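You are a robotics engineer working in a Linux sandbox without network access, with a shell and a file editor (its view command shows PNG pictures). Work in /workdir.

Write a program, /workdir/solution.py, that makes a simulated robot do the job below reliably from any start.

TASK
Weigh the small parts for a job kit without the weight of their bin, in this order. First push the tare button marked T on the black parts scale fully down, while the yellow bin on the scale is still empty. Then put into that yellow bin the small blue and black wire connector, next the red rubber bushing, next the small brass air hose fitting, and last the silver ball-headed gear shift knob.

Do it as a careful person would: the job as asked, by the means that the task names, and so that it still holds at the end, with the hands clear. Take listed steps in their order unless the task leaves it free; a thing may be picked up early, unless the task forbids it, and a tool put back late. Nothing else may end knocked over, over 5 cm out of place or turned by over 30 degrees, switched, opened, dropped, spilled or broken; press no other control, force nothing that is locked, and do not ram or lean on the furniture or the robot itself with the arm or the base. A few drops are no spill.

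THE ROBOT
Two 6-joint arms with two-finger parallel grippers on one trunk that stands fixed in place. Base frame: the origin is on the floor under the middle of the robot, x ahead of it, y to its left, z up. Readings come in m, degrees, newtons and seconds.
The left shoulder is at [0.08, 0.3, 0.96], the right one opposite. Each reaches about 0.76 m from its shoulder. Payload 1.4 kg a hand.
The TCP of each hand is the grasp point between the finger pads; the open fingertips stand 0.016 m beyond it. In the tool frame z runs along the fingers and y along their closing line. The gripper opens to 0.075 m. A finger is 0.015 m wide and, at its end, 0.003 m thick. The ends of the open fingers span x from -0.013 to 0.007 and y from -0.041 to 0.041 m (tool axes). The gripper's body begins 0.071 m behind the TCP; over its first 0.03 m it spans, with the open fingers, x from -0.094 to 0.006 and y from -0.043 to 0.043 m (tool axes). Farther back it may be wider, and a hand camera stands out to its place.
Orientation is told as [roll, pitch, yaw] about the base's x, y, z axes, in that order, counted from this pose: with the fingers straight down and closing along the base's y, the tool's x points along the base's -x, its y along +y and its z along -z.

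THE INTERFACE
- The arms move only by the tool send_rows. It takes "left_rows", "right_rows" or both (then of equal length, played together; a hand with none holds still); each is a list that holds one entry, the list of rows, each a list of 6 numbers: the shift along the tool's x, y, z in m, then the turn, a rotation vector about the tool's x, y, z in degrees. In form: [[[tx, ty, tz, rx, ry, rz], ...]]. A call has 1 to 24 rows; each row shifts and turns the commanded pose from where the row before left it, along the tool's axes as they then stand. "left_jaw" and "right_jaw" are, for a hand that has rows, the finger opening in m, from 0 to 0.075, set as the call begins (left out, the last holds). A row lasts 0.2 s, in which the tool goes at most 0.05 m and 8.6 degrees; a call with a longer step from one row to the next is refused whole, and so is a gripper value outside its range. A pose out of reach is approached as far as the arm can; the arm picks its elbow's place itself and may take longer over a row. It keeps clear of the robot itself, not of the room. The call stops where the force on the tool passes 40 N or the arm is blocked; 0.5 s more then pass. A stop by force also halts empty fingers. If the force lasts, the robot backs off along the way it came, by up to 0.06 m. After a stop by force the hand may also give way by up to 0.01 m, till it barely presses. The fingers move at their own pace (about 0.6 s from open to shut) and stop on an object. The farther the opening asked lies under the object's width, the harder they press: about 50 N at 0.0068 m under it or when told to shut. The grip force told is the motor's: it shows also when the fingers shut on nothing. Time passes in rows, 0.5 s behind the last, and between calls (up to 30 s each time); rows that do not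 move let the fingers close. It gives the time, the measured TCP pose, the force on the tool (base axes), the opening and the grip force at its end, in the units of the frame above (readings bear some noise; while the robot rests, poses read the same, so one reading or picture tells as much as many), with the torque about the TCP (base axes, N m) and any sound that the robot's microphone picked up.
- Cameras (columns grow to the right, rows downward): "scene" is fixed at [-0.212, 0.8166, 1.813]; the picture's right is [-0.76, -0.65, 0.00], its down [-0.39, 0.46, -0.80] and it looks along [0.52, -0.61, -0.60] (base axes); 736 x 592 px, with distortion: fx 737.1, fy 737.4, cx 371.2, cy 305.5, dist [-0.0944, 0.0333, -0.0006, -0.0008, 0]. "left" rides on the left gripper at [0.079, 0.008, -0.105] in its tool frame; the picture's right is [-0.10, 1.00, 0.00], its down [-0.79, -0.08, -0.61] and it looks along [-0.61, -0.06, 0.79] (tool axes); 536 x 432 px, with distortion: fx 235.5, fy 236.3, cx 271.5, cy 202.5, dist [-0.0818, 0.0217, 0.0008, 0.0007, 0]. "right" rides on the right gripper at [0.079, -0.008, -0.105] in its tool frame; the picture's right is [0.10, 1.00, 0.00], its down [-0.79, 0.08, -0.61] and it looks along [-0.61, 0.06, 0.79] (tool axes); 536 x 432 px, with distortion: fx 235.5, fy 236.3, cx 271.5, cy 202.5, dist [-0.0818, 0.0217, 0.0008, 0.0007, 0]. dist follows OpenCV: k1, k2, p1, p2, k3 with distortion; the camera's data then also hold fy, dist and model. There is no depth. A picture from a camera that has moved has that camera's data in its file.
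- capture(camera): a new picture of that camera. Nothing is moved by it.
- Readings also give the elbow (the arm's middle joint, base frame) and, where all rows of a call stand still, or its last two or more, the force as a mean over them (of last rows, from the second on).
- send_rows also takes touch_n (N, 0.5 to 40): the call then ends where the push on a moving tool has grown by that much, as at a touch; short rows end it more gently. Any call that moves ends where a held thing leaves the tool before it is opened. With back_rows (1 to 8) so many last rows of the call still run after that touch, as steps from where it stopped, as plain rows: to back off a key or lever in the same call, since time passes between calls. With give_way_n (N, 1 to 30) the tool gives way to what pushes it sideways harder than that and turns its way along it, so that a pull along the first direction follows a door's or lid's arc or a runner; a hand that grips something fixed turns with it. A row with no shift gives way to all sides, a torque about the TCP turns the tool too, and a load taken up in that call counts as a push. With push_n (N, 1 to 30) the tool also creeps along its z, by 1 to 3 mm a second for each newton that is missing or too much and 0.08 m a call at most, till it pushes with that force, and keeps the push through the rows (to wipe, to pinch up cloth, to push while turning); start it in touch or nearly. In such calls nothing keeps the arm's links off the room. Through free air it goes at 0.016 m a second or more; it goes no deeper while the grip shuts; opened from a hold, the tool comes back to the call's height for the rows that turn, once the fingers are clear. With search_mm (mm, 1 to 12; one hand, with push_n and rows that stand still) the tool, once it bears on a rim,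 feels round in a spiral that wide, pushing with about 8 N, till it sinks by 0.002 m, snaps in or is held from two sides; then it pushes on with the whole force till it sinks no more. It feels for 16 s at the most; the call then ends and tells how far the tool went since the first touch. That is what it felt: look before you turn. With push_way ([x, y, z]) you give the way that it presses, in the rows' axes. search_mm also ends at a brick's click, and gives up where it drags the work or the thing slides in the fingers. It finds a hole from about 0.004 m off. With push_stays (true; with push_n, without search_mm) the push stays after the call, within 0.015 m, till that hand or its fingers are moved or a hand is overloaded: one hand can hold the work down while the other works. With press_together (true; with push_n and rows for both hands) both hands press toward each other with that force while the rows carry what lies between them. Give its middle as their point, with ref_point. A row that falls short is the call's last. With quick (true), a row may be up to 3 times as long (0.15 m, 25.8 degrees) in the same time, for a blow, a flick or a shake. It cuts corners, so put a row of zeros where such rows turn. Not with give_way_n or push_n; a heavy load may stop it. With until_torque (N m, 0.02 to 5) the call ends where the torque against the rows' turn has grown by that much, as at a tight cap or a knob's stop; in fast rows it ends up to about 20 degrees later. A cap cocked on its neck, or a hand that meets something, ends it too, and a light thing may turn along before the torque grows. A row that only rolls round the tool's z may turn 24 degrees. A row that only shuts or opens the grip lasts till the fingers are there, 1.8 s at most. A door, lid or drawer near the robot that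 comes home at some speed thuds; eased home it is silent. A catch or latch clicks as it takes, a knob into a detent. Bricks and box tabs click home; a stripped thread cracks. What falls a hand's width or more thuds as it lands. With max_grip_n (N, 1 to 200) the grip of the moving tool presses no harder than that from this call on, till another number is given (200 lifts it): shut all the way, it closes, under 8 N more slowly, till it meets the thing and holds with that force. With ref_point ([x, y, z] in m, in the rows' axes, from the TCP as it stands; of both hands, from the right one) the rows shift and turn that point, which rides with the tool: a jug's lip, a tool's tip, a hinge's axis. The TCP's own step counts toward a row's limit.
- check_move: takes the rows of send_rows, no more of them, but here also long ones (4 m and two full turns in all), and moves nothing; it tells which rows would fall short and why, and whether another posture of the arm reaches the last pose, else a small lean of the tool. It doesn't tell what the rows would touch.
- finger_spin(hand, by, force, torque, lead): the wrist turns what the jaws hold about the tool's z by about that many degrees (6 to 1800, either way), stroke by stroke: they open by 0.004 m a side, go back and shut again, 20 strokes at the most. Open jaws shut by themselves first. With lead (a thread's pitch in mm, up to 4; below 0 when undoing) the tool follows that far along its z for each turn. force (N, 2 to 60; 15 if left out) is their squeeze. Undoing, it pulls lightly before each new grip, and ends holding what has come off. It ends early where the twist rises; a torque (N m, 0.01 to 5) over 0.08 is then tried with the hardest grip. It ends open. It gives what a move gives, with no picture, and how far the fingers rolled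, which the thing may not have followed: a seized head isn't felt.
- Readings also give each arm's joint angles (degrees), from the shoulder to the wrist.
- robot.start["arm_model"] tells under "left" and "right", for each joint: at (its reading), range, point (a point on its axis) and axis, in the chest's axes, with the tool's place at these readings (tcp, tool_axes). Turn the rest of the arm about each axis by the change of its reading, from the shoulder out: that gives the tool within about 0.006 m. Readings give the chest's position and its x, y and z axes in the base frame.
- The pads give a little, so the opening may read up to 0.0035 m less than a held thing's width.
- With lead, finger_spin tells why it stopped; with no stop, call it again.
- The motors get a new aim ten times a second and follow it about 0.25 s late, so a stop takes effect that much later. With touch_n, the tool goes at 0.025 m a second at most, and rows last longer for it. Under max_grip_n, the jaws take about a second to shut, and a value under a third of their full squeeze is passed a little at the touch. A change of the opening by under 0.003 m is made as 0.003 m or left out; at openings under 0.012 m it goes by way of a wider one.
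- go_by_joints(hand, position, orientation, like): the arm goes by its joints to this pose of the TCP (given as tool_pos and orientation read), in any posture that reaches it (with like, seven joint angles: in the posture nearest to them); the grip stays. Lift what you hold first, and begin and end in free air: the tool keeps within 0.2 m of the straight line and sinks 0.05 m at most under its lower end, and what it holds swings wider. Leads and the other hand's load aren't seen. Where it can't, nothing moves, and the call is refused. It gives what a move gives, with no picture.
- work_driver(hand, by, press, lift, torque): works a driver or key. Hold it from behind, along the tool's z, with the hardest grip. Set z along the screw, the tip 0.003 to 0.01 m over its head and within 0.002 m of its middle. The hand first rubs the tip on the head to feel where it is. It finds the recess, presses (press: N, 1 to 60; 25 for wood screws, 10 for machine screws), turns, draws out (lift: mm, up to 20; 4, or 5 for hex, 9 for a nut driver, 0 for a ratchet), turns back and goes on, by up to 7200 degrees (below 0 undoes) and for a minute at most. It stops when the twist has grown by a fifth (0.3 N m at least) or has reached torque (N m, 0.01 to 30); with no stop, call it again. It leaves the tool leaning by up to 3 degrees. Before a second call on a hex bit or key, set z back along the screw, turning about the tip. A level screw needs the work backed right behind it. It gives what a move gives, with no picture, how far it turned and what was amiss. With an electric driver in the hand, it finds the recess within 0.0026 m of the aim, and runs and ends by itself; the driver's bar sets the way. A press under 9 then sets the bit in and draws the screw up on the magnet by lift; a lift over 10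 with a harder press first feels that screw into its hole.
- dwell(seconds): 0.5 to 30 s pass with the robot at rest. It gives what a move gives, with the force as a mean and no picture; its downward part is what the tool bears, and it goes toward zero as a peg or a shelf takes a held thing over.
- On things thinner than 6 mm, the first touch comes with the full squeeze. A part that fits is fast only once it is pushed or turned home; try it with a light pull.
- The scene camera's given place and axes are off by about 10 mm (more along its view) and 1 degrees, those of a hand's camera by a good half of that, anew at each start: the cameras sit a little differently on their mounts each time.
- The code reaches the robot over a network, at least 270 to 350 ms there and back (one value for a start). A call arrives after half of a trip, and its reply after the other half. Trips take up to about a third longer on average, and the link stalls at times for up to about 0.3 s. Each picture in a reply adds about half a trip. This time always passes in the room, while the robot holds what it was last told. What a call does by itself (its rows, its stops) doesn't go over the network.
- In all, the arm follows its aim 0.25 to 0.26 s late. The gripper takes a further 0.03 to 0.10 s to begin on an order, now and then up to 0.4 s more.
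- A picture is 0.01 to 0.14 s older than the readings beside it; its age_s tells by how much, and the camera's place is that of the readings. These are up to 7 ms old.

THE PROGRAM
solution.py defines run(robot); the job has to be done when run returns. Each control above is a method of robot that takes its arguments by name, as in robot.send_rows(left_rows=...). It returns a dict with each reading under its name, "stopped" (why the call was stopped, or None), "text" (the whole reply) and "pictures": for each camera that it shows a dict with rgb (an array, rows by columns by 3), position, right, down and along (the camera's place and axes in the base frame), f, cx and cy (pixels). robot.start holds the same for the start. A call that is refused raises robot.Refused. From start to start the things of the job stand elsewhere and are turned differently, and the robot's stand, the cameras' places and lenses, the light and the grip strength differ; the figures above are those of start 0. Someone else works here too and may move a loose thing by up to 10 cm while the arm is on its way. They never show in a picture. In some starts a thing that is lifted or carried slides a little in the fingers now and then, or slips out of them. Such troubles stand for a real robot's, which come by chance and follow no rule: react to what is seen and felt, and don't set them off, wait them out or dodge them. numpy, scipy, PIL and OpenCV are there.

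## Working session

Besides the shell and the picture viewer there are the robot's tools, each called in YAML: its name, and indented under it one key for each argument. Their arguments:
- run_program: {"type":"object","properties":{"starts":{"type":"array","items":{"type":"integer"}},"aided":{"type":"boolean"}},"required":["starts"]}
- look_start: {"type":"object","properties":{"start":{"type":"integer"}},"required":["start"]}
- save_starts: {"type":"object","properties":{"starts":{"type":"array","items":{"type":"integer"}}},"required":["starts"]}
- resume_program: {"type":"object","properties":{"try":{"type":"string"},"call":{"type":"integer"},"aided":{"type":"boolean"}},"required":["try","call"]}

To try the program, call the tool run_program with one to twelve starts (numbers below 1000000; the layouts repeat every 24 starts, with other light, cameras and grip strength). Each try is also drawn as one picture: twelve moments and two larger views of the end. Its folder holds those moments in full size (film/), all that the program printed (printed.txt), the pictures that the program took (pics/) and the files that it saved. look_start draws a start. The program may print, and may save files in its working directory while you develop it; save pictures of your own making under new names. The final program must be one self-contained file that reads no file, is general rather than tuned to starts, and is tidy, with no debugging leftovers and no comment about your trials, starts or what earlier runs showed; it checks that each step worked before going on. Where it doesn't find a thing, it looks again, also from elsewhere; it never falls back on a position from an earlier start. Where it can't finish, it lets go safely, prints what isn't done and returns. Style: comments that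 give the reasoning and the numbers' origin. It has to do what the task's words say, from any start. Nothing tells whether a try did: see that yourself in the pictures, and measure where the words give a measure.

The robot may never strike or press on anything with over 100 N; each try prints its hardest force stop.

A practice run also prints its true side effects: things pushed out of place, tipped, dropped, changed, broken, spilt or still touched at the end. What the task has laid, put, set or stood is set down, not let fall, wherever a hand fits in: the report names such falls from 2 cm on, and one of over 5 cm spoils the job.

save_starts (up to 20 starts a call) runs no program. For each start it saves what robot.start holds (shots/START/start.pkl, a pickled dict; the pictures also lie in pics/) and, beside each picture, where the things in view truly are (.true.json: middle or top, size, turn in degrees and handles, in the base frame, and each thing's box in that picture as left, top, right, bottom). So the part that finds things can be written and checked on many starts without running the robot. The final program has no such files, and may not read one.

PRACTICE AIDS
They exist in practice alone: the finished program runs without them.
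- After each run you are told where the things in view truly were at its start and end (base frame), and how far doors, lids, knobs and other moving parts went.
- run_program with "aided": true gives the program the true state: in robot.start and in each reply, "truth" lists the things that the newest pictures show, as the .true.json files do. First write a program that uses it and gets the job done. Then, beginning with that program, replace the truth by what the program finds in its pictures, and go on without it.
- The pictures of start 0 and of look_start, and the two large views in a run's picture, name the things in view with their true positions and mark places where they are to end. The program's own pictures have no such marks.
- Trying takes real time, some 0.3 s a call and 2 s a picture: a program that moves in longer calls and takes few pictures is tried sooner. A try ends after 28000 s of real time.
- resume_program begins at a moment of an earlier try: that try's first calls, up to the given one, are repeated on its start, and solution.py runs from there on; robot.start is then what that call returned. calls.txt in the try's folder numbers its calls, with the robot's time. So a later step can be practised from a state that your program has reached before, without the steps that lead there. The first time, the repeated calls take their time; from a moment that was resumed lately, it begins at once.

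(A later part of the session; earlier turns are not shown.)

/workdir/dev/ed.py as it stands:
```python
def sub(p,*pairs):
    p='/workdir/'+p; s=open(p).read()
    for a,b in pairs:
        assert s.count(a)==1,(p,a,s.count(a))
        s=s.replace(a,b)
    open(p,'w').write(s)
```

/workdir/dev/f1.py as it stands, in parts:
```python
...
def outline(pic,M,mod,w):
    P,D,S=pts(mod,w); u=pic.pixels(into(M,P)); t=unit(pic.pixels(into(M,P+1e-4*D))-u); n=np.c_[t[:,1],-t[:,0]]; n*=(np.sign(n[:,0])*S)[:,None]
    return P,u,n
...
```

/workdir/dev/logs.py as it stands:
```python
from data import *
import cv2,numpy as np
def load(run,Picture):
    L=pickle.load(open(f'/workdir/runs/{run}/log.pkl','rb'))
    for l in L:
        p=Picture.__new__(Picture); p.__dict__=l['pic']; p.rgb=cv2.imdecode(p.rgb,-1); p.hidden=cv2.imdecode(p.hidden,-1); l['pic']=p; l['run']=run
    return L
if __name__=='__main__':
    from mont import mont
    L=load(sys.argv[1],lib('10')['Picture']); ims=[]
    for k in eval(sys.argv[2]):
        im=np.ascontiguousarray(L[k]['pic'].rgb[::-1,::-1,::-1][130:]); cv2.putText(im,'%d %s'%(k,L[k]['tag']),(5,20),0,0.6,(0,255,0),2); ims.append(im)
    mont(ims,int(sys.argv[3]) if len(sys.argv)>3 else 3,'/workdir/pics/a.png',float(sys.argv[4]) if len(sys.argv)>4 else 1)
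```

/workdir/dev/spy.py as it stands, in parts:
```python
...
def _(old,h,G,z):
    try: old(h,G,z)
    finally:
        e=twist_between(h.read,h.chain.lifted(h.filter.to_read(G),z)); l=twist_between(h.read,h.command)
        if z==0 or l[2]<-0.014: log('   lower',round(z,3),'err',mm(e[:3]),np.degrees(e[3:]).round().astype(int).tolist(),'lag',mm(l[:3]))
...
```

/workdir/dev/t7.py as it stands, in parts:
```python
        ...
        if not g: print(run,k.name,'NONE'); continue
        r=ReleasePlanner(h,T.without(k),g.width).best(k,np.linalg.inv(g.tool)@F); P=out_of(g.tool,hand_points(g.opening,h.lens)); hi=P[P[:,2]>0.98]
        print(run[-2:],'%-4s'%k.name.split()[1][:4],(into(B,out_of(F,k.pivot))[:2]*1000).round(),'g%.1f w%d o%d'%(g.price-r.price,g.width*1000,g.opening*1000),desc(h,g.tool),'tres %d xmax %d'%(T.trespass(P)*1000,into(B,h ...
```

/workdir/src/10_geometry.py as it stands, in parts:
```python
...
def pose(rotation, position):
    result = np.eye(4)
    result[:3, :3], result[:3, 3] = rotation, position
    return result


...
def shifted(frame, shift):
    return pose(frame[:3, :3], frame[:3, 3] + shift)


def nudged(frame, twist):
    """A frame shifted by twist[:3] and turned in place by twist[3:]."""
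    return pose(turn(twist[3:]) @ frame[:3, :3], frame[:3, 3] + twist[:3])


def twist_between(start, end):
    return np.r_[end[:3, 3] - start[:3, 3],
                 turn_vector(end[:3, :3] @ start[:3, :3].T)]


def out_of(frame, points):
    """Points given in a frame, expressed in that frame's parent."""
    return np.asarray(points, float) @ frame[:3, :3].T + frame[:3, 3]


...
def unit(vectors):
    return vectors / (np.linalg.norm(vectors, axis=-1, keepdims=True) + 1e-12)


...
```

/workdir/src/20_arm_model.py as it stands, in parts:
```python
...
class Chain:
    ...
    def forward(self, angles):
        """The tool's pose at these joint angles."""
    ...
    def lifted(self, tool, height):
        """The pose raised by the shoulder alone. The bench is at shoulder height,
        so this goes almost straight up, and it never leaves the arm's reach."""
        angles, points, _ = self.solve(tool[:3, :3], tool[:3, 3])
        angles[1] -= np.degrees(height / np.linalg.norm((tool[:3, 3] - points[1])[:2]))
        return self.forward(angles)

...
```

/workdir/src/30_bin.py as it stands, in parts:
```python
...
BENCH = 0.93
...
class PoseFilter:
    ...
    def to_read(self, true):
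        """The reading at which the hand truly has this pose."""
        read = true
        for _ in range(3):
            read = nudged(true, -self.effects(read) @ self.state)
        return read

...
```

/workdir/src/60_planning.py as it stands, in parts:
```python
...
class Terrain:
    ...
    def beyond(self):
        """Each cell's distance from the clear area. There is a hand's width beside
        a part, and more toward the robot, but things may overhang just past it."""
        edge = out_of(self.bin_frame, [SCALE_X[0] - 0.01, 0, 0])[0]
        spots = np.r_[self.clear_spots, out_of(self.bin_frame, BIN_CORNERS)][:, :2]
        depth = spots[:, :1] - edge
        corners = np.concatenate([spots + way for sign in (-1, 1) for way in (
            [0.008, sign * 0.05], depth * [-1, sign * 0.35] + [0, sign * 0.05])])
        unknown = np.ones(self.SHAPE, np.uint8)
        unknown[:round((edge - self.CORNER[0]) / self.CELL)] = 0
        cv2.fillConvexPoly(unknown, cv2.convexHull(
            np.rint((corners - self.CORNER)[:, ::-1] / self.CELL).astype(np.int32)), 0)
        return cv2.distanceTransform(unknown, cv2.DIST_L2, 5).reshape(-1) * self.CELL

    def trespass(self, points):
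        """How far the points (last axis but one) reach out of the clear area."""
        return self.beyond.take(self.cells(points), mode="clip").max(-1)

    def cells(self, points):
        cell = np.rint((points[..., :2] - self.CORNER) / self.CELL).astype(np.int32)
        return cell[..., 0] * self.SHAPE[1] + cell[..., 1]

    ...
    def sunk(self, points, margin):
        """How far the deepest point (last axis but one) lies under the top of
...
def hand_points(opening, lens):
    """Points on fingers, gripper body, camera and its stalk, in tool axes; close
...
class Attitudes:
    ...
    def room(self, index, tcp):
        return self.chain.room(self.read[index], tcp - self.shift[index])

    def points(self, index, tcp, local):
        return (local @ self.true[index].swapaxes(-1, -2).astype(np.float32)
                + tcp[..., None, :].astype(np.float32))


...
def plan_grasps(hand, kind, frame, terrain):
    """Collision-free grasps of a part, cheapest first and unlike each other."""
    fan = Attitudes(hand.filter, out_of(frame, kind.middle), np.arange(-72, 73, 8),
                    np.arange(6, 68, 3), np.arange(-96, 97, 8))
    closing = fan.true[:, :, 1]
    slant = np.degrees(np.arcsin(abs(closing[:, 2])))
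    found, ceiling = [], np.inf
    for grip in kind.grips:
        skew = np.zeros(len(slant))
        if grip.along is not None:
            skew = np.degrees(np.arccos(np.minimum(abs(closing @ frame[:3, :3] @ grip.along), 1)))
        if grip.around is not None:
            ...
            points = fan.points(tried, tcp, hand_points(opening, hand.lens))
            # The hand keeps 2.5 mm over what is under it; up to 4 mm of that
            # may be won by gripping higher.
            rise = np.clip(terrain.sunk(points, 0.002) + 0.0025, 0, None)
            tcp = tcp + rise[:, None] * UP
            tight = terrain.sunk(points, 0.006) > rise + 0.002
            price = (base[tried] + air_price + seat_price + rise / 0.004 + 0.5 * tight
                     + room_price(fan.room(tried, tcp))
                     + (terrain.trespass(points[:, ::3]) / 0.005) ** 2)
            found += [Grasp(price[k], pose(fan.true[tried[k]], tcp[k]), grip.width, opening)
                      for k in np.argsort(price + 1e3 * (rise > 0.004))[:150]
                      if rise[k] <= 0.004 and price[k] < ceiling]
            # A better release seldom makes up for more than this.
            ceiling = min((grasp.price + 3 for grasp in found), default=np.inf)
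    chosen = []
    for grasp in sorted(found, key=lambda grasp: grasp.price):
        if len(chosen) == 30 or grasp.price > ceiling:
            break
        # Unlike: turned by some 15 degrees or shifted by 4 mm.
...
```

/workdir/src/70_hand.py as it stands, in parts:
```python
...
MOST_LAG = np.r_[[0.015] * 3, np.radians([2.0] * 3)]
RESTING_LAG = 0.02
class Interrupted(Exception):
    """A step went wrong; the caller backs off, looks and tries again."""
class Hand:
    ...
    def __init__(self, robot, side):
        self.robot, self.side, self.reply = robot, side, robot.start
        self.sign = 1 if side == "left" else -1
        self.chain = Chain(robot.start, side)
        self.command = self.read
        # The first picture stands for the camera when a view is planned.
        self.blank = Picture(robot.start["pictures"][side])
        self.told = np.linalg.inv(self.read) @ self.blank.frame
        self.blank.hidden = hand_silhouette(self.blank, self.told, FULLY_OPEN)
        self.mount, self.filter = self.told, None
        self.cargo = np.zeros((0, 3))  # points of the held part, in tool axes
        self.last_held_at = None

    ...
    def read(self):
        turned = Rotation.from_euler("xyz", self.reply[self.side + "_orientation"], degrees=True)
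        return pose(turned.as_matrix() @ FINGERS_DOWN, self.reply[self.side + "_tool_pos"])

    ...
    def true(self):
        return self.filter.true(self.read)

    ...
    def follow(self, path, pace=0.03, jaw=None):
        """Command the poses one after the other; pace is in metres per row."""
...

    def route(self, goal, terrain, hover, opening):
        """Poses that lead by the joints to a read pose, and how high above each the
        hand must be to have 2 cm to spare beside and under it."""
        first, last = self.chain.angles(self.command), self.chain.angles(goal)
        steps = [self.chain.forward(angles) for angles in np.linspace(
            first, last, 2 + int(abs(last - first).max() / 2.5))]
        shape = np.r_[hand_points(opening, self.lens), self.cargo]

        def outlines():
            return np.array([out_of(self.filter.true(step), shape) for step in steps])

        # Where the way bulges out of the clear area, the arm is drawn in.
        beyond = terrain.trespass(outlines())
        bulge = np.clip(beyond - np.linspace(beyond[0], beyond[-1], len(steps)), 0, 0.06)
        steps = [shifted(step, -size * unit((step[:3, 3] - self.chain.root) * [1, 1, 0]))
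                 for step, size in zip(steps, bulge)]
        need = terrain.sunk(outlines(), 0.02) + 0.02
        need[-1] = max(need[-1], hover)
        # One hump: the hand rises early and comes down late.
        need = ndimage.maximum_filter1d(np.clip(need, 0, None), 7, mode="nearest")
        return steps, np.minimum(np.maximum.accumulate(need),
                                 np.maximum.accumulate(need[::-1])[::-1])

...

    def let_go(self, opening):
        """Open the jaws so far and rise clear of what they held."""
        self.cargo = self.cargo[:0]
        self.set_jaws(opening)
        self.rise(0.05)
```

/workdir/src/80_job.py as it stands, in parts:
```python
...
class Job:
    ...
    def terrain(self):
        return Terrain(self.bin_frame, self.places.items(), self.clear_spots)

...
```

```bash
cd /workdir/dev; python - <<'EOF'
from ed import sub
sub('src/60_planning.py',
("[0.008, sign * 0.05], depth","[0.003, sign * 0.05], depth"),
('''        """How far the points (last axis but one) reach out of the clear area."""
        return self.beyond.take(self.cells(points), mode="clip").max(-1)
''','''        """How far the points (last axis but one) reach out of the clear area. Down
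        on the bench it is 2 cm wider, as the parts themselves take that room."""
        wider = np.clip(BENCH + 0.06 - points[..., 2], 0, 0.02)
        return np.clip(self.beyond.take(self.cells(points), mode="clip") - wider, 0, None).max(-1)
'''),
("""np.arange(-72, 73, 8),
                    np.arange(6, 68, 3), np.arange(-96, 97, 8))""","""np.arange(-72, 73, 4),
                    np.arange(6, 69, 2), np.arange(-96, 97, 8))"""),
("(terrain.trespass(points[:, ::3]) / 0.005) ** 2","(terrain.trespass(points) / 0.005) ** 2"),
("np.argsort(price + 1e3 * (rise > 0.004))[:150]","np.argsort(price + 1e3 * (rise > 0.004))[:400]"))
s=open('../src/70_hand.py').read()
a=s.index("    def route(self"); b=s.index("    def let_go(self")
s=s[:a]+'''    def outline(self, tool, opening=0.0):
        """True places of points on the hand and its load, for a read pose."""
        shape = np.r_[hand_points(max(opening, self.opening), self.lens), self.cargo]
        return out_of(self.filter.true(tool), shape)

    def drawn_in(self, tool, allowed):
        """A read pose, drawn toward the arm's root by what it trespasses too much."""
        excess = np.clip(self.terrain.trespass(self.outline(tool)) - allowed, 0, 0.06)
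        return shifted(tool, -excess * unit((tool[:3, 3] - self.chain.root) * [1, 1, 0]))

    def raised(self, tool, height):
        """A read pose, lifted so that the fingertips stay clear of any overhang."""
        return self.drawn_in(self.chain.lifted(tool, height),
                             self.terrain.trespass(self.outline(tool)))

    def travel(self, goal, terrain, hover=0.0, jaw=None):
        """Go by the joints to at least hover above a read pose, with 2 cm to spare
        beside and under the hand. Tells how high above it the hand has come."""
        self.terrain = terrain
        first, last = self.chain.angles(self.command), self.chain.angles(goal)
        count = 2 + int(abs(last - first).max() / 2.5)
        allowed = np.linspace(*[terrain.trespass(self.outline(end)) for end in (self.command, goal)],
                              count)
        steps = [self.drawn_in(self.chain.forward(angles), limit)
                 for angles, limit in zip(np.linspace(first, last, count), allowed)]
        need = terrain.sunk(np.array([self.outline(step, jaw or 0) for step in steps]), 0.02) + 0.02
        need[-1] = max(need[-1], hover)
        # One hump: the hand rises early and comes down late.
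        need = ndimage.maximum_filter1d(np.clip(need, 0, None), 7, mode="nearest")
        heights = np.minimum(np.maximum.accumulate(need), np.maximum.accumulate(need[::-1])[::-1])
        path = [self.raised(step, height) for step, height in zip(steps, heights)]
        if heights[0] > 0.005:
            self.follow(path[:1], 0.015)
        self.follow(path[2:-1:2] + path[-1:], jaw=jaw)
        return heights[-1]

    def lower(self, goal, height):
        """Come down to a height above a true pose. The soft joints trail their
        command by up to a centimetre, but steadily while the way stays the same,
        so the present lag is added."""
        lag = np.clip(twist_between(self.read, self.command), -MOST_LAG, MOST_LAG)
        self.follow([nudged(self.raised(self.filter.to_read(goal), height), lag)], 0.01)
        if self.read[2, 3] - self.command[2, 3] > RESTING_LAG:
            raise Interrupted("the hand has come to rest on something")

    def rise(self, height):
        self.follow([self.raised(self.command, height)], 0.015)

'''+s[b:]
s=s.replace("        self.mount, self.filter = self.told, None\n","        self.mount, self.filter, self.terrain = self.told, None, None\n")
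open('../src/70_hand.py','w').write(s)
sub('dev/spy.py',("h.chain.lifted(h.filter.to_read(G),z)","h.raised(h.filter.to_read(G),z)"))
sub('dev/t7.py',("hi=P[P[:,2]>0.98]","hi=P[P[:,2]>1.0]"))
EOF
python t7.py cbfk 012_start65 012_start64 012_start27 012_start29 > /tmp/a.txt & python t7.py cbfk 012_start25 012_start34 012_start36 011_start32 > /tmp/b.txt; wait; cat /tmp/a.txt /tmp/b.txt
```

```text
65 conn [ -64. -171.] g2.1 w8 o32 h  -5 t 19 r  21 room 19 tres 0 xmax 3 | r4.5 fall 19 h  44 t 48 r -37 room 10 14s
65 bush [  25. -204.] g1.5 w33 o57 h  -2 t 46 r  -1 room 38 tres 0 xmax 32 | r3.5 fall 8 h  31 t 52 r  22 room  4 7s
65 fitt [-114.  259.] g0.4 w12 o36 h  -7 t  8 r  28 room 20 tres 0 xmax -23 | r2.3 fall 9 h -13 t 36 r -35 room 16 22s
65 knob [ 70. 123.] g2.9 w32 o44 h -17 t 50 r   6 room 36 tres 2 xmax 80 | r3.2 fall 12 h -52 t 49 r -38 room 14 8s
64 conn [-100. -127.] g2.3 w8 o32 h  29 t 39 r   1 room 56 tres 0 xmax -55 | r2.0 fall 10 h   9 t 49 r  11 room 13 15s
64 bush [ -68. -200.] g1.0 w33 o57 h -12 t 43 r  -1 room 59 tres 0 xmax -44 | r3.8 fall 12 h  21 t 53 r  12 room 17 8s
64 fitt [-24. 274.] g1.4 w11 o35 h -18 t 50 r   8 room 45 tres 0 xmax -9 | r5.5 fall 17 h -56 t 69 r  14 room  7 7s
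64 knob [ 45. 174.] g3.2 w32 o56 h  -5 t 56 r -17 room  8 tres 0 xmax 42 | r5.3 fall 22 h -56 t 65 r  38 room 14 4s
27 conn [ -63. -195.] g2.2 w8 o32 h  14 t 42 r  -5 room 57 tres 0 xmax -45 | r2.9 fall 14 h  17 t 48 r  14 room 17 15s
27 bush [  36. -217.] g1.5 w33 o57 h  -3 t 46 r   2 room 17 tres 0 xmax 46 | r3.8 fall 11 h  29 t 52 r  14 room 13 7s
27 fitt [-31. 311.] g1.5 w11 o35 h   0 t 46 r   0 room 42 tres 0 xmax -23 | r7.1 fall 23 h -56 t 66 r  12 room 14 6s
27 knob [ 44. 159.] g4.0 w32 o56 h -11 t 56 r -24 room  6 tres 0 xmax 42 | r10.5 fall 33 h -44 t 61 r -60 room 10 3s
29 conn [-105. -149.] g2.2 w8 o32 h -23 t 41 r   4 room 54 tres 0 xmax -53 | r2.8 fall 12 h   9 t 52 r  -1 room 18 14s
29 bush [  -2. -216.] g1.5 w33 o57 h -10 t 42 r  -2 room 34 tres 0 xmax 19 | r3.2 fall 14 h  21 t 52 r  10 room 18 7s
29 fitt [-57. 241.] g1.2 w11 o35 h -13 t 52 r   0 room 67 tres 0 xmax -51 | r3.8 fall 14 h -56 t 62 r  24 room 17 9s
29 knob [ 43. 125.] g2.1 w32 o56 h -20 t 57 r   0 room 21 tres 0 xmax 48 | r4.7 fall 19 h -32 t 55 r -46 room  9 4s
25 conn [ -85. -140.] g2.2 w8 o32 h -19 t 26 r  11 room 19 tres 0 xmax -25 | r5.9 fall 19 h   0 t 56 r  -3 room  4 11s
25 bush [ -50. -207.] g1.6 w33 o57 h  10 t 50 r  -3 room 62 tres 0 xmax -40 | r5.4 fall 21 h  11 t 56 r   8 room  6 6s
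25 fitt [ 34. 148.] g1.8 w11 o35 h -14 t 52 r   2 room 15 tres 0 xmax 38 | r3.2 fall 9 h -58 t 62 r  20 room 14 8s
25 knob [-108.  155.] g0.6 w32 o56 h -45 t 39 r   2 room 49 tres 0 xmax -61 | r3.9 fall 18 h -33 t 58 r -40 room 17 6s
34 conn [   8. -231.] g2.4 w8 o32 h  29 t 48 r  -2 room 37 tres 0 xmax 19 | r3.5 fall 14 h   9 t 51 r   7 room 12 7s
34 bush [ -88. -163.] g1.4 w33 o57 h   7 t 38 r   3 room 57 tres 0 xmax -62 | r4.2 fall 11 h  34 t 54 r  20 room 13 8s
34 fitt [-128.  270.] g1.6 w11 o35 h   9 t 43 r   0 room 66 tres 0 xmax -108 | r6.7 fall 20 h -40 t 60 r  29 room 21 10s
34 knob [-91. 129.] g1.1 w32 o56 h   5 t 31 r  -5 room 20 tres 0 xmax -45 | r4.7 fall 21 h -41 t 64 r -42 room 28 5s
36 conn [-101. -218.] g1.5 w8 o32 h  -5 t 19 r   5 room 26 tres 0 xmax -48 | r4.6 fall 17 h  25 t 35 r -72 room 10 21s
36 bush [  16. -212.] g0.9 w33 o57 h -12 t 43 r   0 room 38 tres 0 xmax 38 | r4.0 fall 7 h  46 t 55 r  32 room 20 9s
36 fitt [ 18. 191.] g1.1 w11 o35 h  -8 t 48 r   2 room 44 tres 0 xmax 28 | r2.6 fall 9 h -32 t 52 r -21 room 13 12s
36 knob [ 54. 132.] g1.3 w32 o56 h -13 t 52 r   2 room 28 tres 0 xmax 61 | r5.2 fall 21 h   2 t 56 r  -9 room 15 6s
32 conn [ -94. -232.] g2.3 w8 o32 h  16 t 34 r  -3 room 52 tres 0 xmax -68 | r14.0 fall 35 h  39 t 56 r  22 room  9 7s
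32 bush [   9. -230.] g1.8 w33 o57 h -27 t 48 r   1 room 18 tres 0 xmax 31 | r8.1 fall 27 h  26 t 60 r   9 room  9 4s
32 fitt [  7. 301.] g1.0 w11 o35 h   5 t 45 r  -1 room 30 tres 0 xmax 23 | r2.3 fall 9 h -26 t 53 r -37 room 14 11s
32 knob [-22. 127.] g1.2 w32 o56 h -13 t 43 r  -9 room 34 tres 0 xmax -1 | r4.2 fall 17 h -37 t 53 r -36 room 17 7s
```

```bash
cd /workdir; ls; wc -l src/*.py
```

```text
dev
pics
runs
shots
solution.py
src
start0
tab.py
   20 src/00_head.py
  143 src/10_geometry.py
  175 src/20_arm_model.py
  229 src/30_bin.py
   96 src/40_parts.py
  305 src/50_vision.py
  284 src/60_planning.py
  176 src/70_hand.py
  369 src/80_job.py
 1797 total
```

```bash
cd /workdir; cat src/00_head.py src/10_geometry.py src/20_arm_model.py
```

```text
"""Tare the parts scale, then put four small parts into its yellow bin, in order.

The arms are soft and their readings are off by degrees, so nothing is done by
dead reckoning: the bin serves as a landmark for both hand cameras, each part is
matched with a simple model of its shape, and grasps and releases are searched
against a height map so that the hand sets each part down low inside the bin.
Lengths are in metres and in the base frame unless said otherwise.
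"""
from collections import namedtuple
from contextlib import suppress
from dataclasses import dataclass
from functools import cached_property, partial
from itertools import chain, product

import cv2
import numpy as np
from scipy import ndimage
from scipy.optimize import least_squares, minimize
from scipy.spatial import ConvexHull
from scipy.spatial.transform import Rotation

# ------------------------------------------------------------------ geometry

# Tool axes with the fingers straight down, from which orientations are told.
FINGERS_DOWN = np.diag([-1.0, 1.0, -1.0])
UP = np.array([0.0, 0.0, 1.0])


def turn(vector):
    """Rotation matrix of a rotation vector in radians."""
    return cv2.Rodrigues(np.asarray(vector, float))[0]


def turn_vector(matrix):
    return Rotation.from_matrix(matrix).as_rotvec()


def pose(rotation, position):
    result = np.eye(4)
    result[:3, :3], result[:3, 3] = rotation, position
    return result


def flat_pose(x, y, z, yaw):
    return pose(turn([0, 0, yaw]), [x, y, z])


def shifted(frame, shift):
    return pose(frame[:3, :3], frame[:3, 3] + shift)


def nudged(frame, twist):
    """A frame shifted by twist[:3] and turned in place by twist[3:]."""
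    return pose(turn(twist[3:]) @ frame[:3, :3], frame[:3, 3] + twist[:3])


def twist_between(start, end):
    return np.r_[end[:3, 3] - start[:3, 3],
                 turn_vector(end[:3, :3] @ start[:3, :3].T)]


def out_of(frame, points):
    """Points given in a frame, expressed in that frame's parent."""
    return np.asarray(points, float) @ frame[:3, :3].T + frame[:3, 3]


def into(frame, points):
    return (np.asarray(points, float) - frame[:3, 3]) @ frame[:3, :3]


def unit(vectors):
    return vectors / (np.linalg.norm(vectors, axis=-1, keepdims=True) + 1e-12)


def grid(*axes):
    return np.stack(np.meshgrid(*axes, indexing="ij"), -1).reshape(-1, len(axes))


def hand_axes(heading, tilt, roll):
    """Tool axes, from degrees: the fingers lean by tilt from straight down
    toward the compass heading, and the hand is rolled about them."""
    heading, tilt, roll = np.radians([heading, tilt, roll])
    return (turn([0, 0, heading]) @ turn([0, -tilt, 0]) @ FINGERS_DOWN
            @ turn([0, 0, roll]))


class Picture:
    """A picture with its lens; frame is the camera's pose."""

    def __init__(self, data):
        self.rgb = np.ascontiguousarray(data["rgb"], dtype=np.uint8)
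        self.size = np.array(self.rgb.shape[1::-1])
        self.focal = np.array([data["f"], data.get("fy", data["f"])])
        self.centre = np.array([data["cx"], data["cy"]])
        self.dist = np.array(data.get("dist", np.zeros(5)), float)
        axes = np.c_[data["right"], data["down"], data["along"]]
        self.frame = pose(Rotation.from_matrix(axes).as_matrix(), data["position"])
        self.hidden = np.zeros(self.rgb.shape[:2], np.uint8)  # by the hand
        self.shows_bin = False  # where the bin is thought to be

    def pixels(self, local):
        """Pixels of points given in the camera's own frame."""
        flat = local[..., :2] / np.maximum(local[..., 2:], 1e-3)
        x, y = np.moveaxis(np.clip(flat, -3, 3), -1, 0)
        k1, k2, p1, p2, k3 = self.dist
        r2 = x * x + y * y
        radial = 1 + r2 * (k1 + r2 * (k2 + r2 * k3))
        bent = np.stack([x * radial + 2 * p1 * x * y + p2 * (r2 + 2 * x * x),
                         y * radial + 2 * p2 * x * y + p1 * (r2 + 2 * y * y)], -1)
        return bent * self.focal + self.centre

    def project(self, points):
        return self.pixels(into(self.frame, points))

    def rays(self, pixels):
        lens = np.array([[self.focal[0], 0, self.centre[0]],
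                         [0, self.focal[1], self.centre[1]], [0, 0, 1]])
        flat = cv2.undistortPoints(np.asarray(pixels, float).reshape(-1, 1, 2),
                                   lens, self.dist)[:, 0]
        return unit(np.c_[flat, np.ones(len(flat))]) @ self.frame[:3, :3].T

    def on_level(self, pixels, height):
        """Where the pixels' rays meet a level plane."""
        rays, eye = self.rays(pixels), self.frame[:3, 3]
        return eye + rays * (height - eye[2]) / np.minimum(rays[:, 2:], -1e-3)

    def shows(self, pixels, border=2):
        inside = np.all((pixels > border) & (pixels < self.size - 1 - border), -1)
        return inside & (sample(self.hidden, pixels, order=0) == 0)


def sample(image, pixels, order=1):
    return ndimage.map_coordinates(image, [pixels[..., 1], pixels[..., 0]],
                                   order=order, mode="nearest")


def find_edges(image, pixels, normals, reach, outermost=False):
    """Offset and size of the steepest fall of an image along each normal. Where
    outermost is set, a fall does not count if the image rises again beyond it."""
    steps = np.arange(-reach - 1, reach + 1.01, 0.25)
    profile = sample(image, pixels[:, None] + steps[:, None] * normals[:, None])
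    profile = np.where(np.reshape(outermost, (-1, 1)),
                       np.maximum.accumulate(profile[:, ::-1], 1)[:, ::-1], profile)
    fall = ndimage.gaussian_filter1d(profile[:, :-8] - profile[:, 8:], 2, axis=1)
    best = fall.argmax(1)
    inner = (best > 0) & (best < fall.shape[1] - 1)
    return steps[4:-4][best], fall.max(1) * inner


def slopes(function, values, step=1e-5):
    """A function's value and its Jacobian (last axis) by finite differences."""
    here = function(values)
    return here, np.stack([(function(values + step * axis) - here) / step
                           for axis in np.eye(len(values))], -1)


def climb(function, start, steps):
    """A local maximum, as (value, place)."""
    fit = minimize(lambda trial: -function(start + trial * steps), np.zeros(len(steps)),
                   method="Nelder-Mead", options={
                       "initial_simplex": np.eye(len(steps) + 1, len(steps), -1),
                       "xatol": 0.1, "fatol": 0.003})
    return -fit.fun, start + fit.x * steps

# ------------------------------------------------------------ the arm's build

class Chain:
    """Closed-form kinematics, with lengths and ranges from the arm model.

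    A vertical axis turns a plane that holds three parallel joints; the last two
    axes meet in one point of that plane, the wrist.
    """

    def __init__(self, start, side):
        model, real = start["arm_model"][side], [0, 1, 3, 4, 5, 6]
        chest = np.array(start["chest position"])
        points = np.array(model["point"])[real] + chest
        axes = unit(np.array(model["axis"])[real])
        tool = pose(np.array(model["tool_axes"]).T, np.array(model["tcp"]) + chest)
        wrist = points[5] + axes[5] * ((points[4] - points[5]) @ axes[5])
        self.root = np.r_[points[0][:2], points[1][2]]
        self.lengths = np.linalg.norm(
            np.diff([self.root, *points[1:4], wrist], axis=0), axis=1)
        self.wrist = into(tool, wrist)
        angles, _, own_axes = self.solve(tool[:3, :3], tool[:3, 3])
        sense = np.sign((own_axes * axes).sum(1))[:, None]
        room = np.array(model["range"])[real] - np.array(model["at"])[real, None]
        self.limits = np.sort(angles[:, None] + sense * room, axis=1)
        # A nearly straight elbow gains no reach and moves in jerks.
        self.limits[2, 0] = 14

    def solve(self, rotation, position):
        """Joint angles (degrees), points and axes for one or many tool poses."""
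        offset, upper, fore, link = self.lengths
        wrist = position + rotation @ self.wrist
        outward = unit((wrist - self.root) * [1, 1, 0])
        across = np.cross(UP, outward)
        shoulder = self.root + offset * outward
        fingers = np.broadcast_to(rotation[..., 2], wrist.shape)
        aside = (fingers * across).sum(-1)
        link_way = unit(fingers - aside[..., None] * across)
        knuckle = wrist - link * link_way

        def lean(way):
            return np.arctan2((way * outward).sum(-1), way[..., 2])

        span = np.linalg.norm(knuckle - shoulder, axis=-1)
        bend = np.arccos(np.clip((span ** 2 - upper ** 2 - fore ** 2)
                                 / (2 * upper * fore), -1, 1))
        raised = lean(knuckle - shoulder) - np.arctan2(
            fore * np.sin(bend), upper + fore * np.cos(bend))
        elbow = shoulder + upper * (np.sin(raised)[..., None] * outward
                                    + np.cos(raised)[..., None] * UP)
        pitch = (lean(link_way) - raised - bend + np.pi) % (2 * np.pi) - np.pi
        hinge = np.cross(across, link_way)
        roll = np.arctan2(-(rotation[..., 1] * hinge).sum(-1),
                          (rotation[..., 0] * hinge).sum(-1))
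        angles = [np.arctan2(outward[..., 1], outward[..., 0]), raised, bend,
                  pitch, np.arcsin(aside), roll]
        return (np.degrees(np.stack(angles, -1)),
                np.stack([shoulder - offset * outward, shoulder, elbow, knuckle,
                          wrist, wrist], -2),
                np.stack([np.cross(outward, across), across, across, across,
                          -hinge, fingers], -2))

    def angles(self, tool):
        return self.solve(tool[:3, :3], tool[:3, 3])[0]

    def forward(self, angles):
        """The tool's pose at these joint angles."""
        swing, raised, bend, pitch, aside, roll = np.radians(angles)
        leans = np.r_[np.pi / 2, np.cumsum([raised, bend, pitch])]
        wrist = [self.lengths @ np.sin(leans), 0, self.lengths @ np.cos(leans)]
        rotation = (turn([0, 0, swing]) @ turn([0, leans[-1], 0])
                    @ turn([-aside, 0, 0]) @ turn([0, 0, roll]))
        return pose(rotation, self.root + turn([0, 0, swing]) @ wrist - rotation @ self.wrist)

    def lifted(self, tool, height):
        """The pose raised by the shoulder alone. The bench is at shoulder height,
        so this goes almost straight up, and it never leaves the arm's reach."""
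        angles, points, _ = self.solve(tool[:3, :3], tool[:3, 3])
        angles[1] -= np.degrees(height / np.linalg.norm((tool[:3, 3] - points[1])[:2]))
        return self.forward(angles)

    def room(self, rotation, position):
        """Degrees left to the nearest joint limit; below 0 is out of reach."""
        angles = self.solve(rotation, position)[0]
        return np.minimum(angles - self.limits[:, 0],
                          self.limits[:, 1] - angles).min(-1)


FULLY_OPEN = 0.075
FINGERTIP = np.array([0.0, 0.0, 0.016])
# Straight stretches of a finger's outline as the hand camera sees it, measured
# in its pictures: (x, distance from the pad, z) in tool axes at both ends, and
# whether the free side lies away from (+1) or toward (-1) the other finger.
FINGER_EDGES = [((0.006, 0.0030, 0.013), (0.006, 0.0066, -0.007), 1),
                ((0.006, 0.0085, -0.015), (0.006, 0.0210, -0.045), 1),
                ((-0.013, 0.0, 0.006), (-0.040, 0.0016, -0.024), -1)]
# Cross sections of the wedge-shaped finger: z, least x, greatest x, thickness.
FINGER_SECTIONS = np.array([[-0.071, -0.080, 0.007, 0.024],
                            [-0.050, -0.064, 0.007, 0.023],
                            [-0.011, -0.028, 0.007, 0.007],
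                            [0.010, -0.010, 0.007, 0.0035],
                            [0.016, -0.005, 0.004, 0.002]])


def finger_points(opening, sign, levels, across=2):
    """Points on both faces of one finger, in tool axes."""
    points = []
    for z in levels:
        low, high, thick = (np.interp(z, FINGER_SECTIONS[:, 0], column)
                            for column in FINGER_SECTIONS.T[1:])
        points.append(grid(np.linspace(low, high, across),
                           sign * (opening / 2 + np.array([0, thick])), [z]))
    return np.concatenate(points)


def hand_silhouette(picture, mount, opening):
    """Mask of the pixels that the hand covers in its own camera."""
    mask = np.zeros_like(picture.hidden)
    pieces = [finger_points(opening, sign, FINGER_SECTIONS[k:k + 2, 0])
              for sign in (-1, 1) for k in range(len(FINGER_SECTIONS) - 1)]
    pieces.append(grid([-0.09, 0.007], [-0.05, 0.05], [-0.056, -0.2]))
    for piece in pieces:
        corners = picture.pixels(into(mount, piece)).round().astype(np.int32)
        cv2.fillConvexPoly(mask, cv2.convexHull(corners), 1)
    return cv2.dilate(mask, np.ones((5, 5), np.uint8))


def finger_outline(picture, mount, opening):
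    """Points of FINGER_EDGES, their pixels and normals toward the free side."""
    points, normals = [], []
    for sign in (-1, 1):
        for first, last, free in FINGER_EDGES:
            line = (np.linspace(first, last, 12) + [0, opening / 2, 0]) * [1, sign, 1]
            along = np.gradient(picture.pixels(into(mount, line)), axis=0)
            normal = unit(along[:, ::-1] * [1, -1])
            points.append(line)
            normals.append(normal * np.sign(normal[:, :1]) * sign * free)
    points = np.concatenate(points)
    return points, picture.pixels(into(mount, points)), np.concatenate(normals)


def fit_mount(told, shots):
    """The camera's true pose in the tool frame, from (picture, opening) pairs
    that show the dark fingers before something brighter. Also gives the share of
    the outline that was found."""
    darkness = [-picture.rgb.max(2).astype(np.float32) for picture, _ in shots]
    # The mount is off by about 6 mm, so three times that is searched.
    shifts = grid(*[np.arange(-0.018, 0.0181, 0.002)] * 3)
    score = 0
    for (picture, opening), dark in zip(shots, darkness):
        points, _, normals = finger_outline(picture, told, opening)
        pixels = picture.pixels(into(told, points - shifts[:, None]))
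        step = sample(dark, pixels - 3 * normals) - sample(dark, pixels + 3 * normals)
        score = score + np.clip(step, -40, 40).mean(1)
    twist = np.r_[shifts[score.argmax()], 0, 0, 0]
    spread = np.array([0.006] * 3 + [0.007] * 3)
    for reach in (6, 3, 2):
        found = []
        for (picture, opening), dark in zip(shots, darkness):
            points, pixels, normals = finger_outline(picture, nudged(told, twist), opening)
            offset, fall = find_edges(dark, pixels, normals, reach)
            sure = fall > 15
            found.append((picture, points[sure], normals[sure],
                          (pixels + offset[:, None] * normals)[sure]))

        def misses(trial, found=found):
            mount = nudged(told, trial)
            return np.concatenate(
                [((picture.pixels(into(mount, points)) - seen) * normals).sum(1)
                 for picture, points, normals, seen in found] + [0.4 * trial / spread])

        fit = least_squares(misses, twist, loss="cauchy", f_scale=reach / 4, x_scale=spread)
        twist = fit.x
    share = (np.abs(fit.fun[:-6]) < 1).sum() / (len(points) * len(shots))
    return nudged(told, twist), share
```

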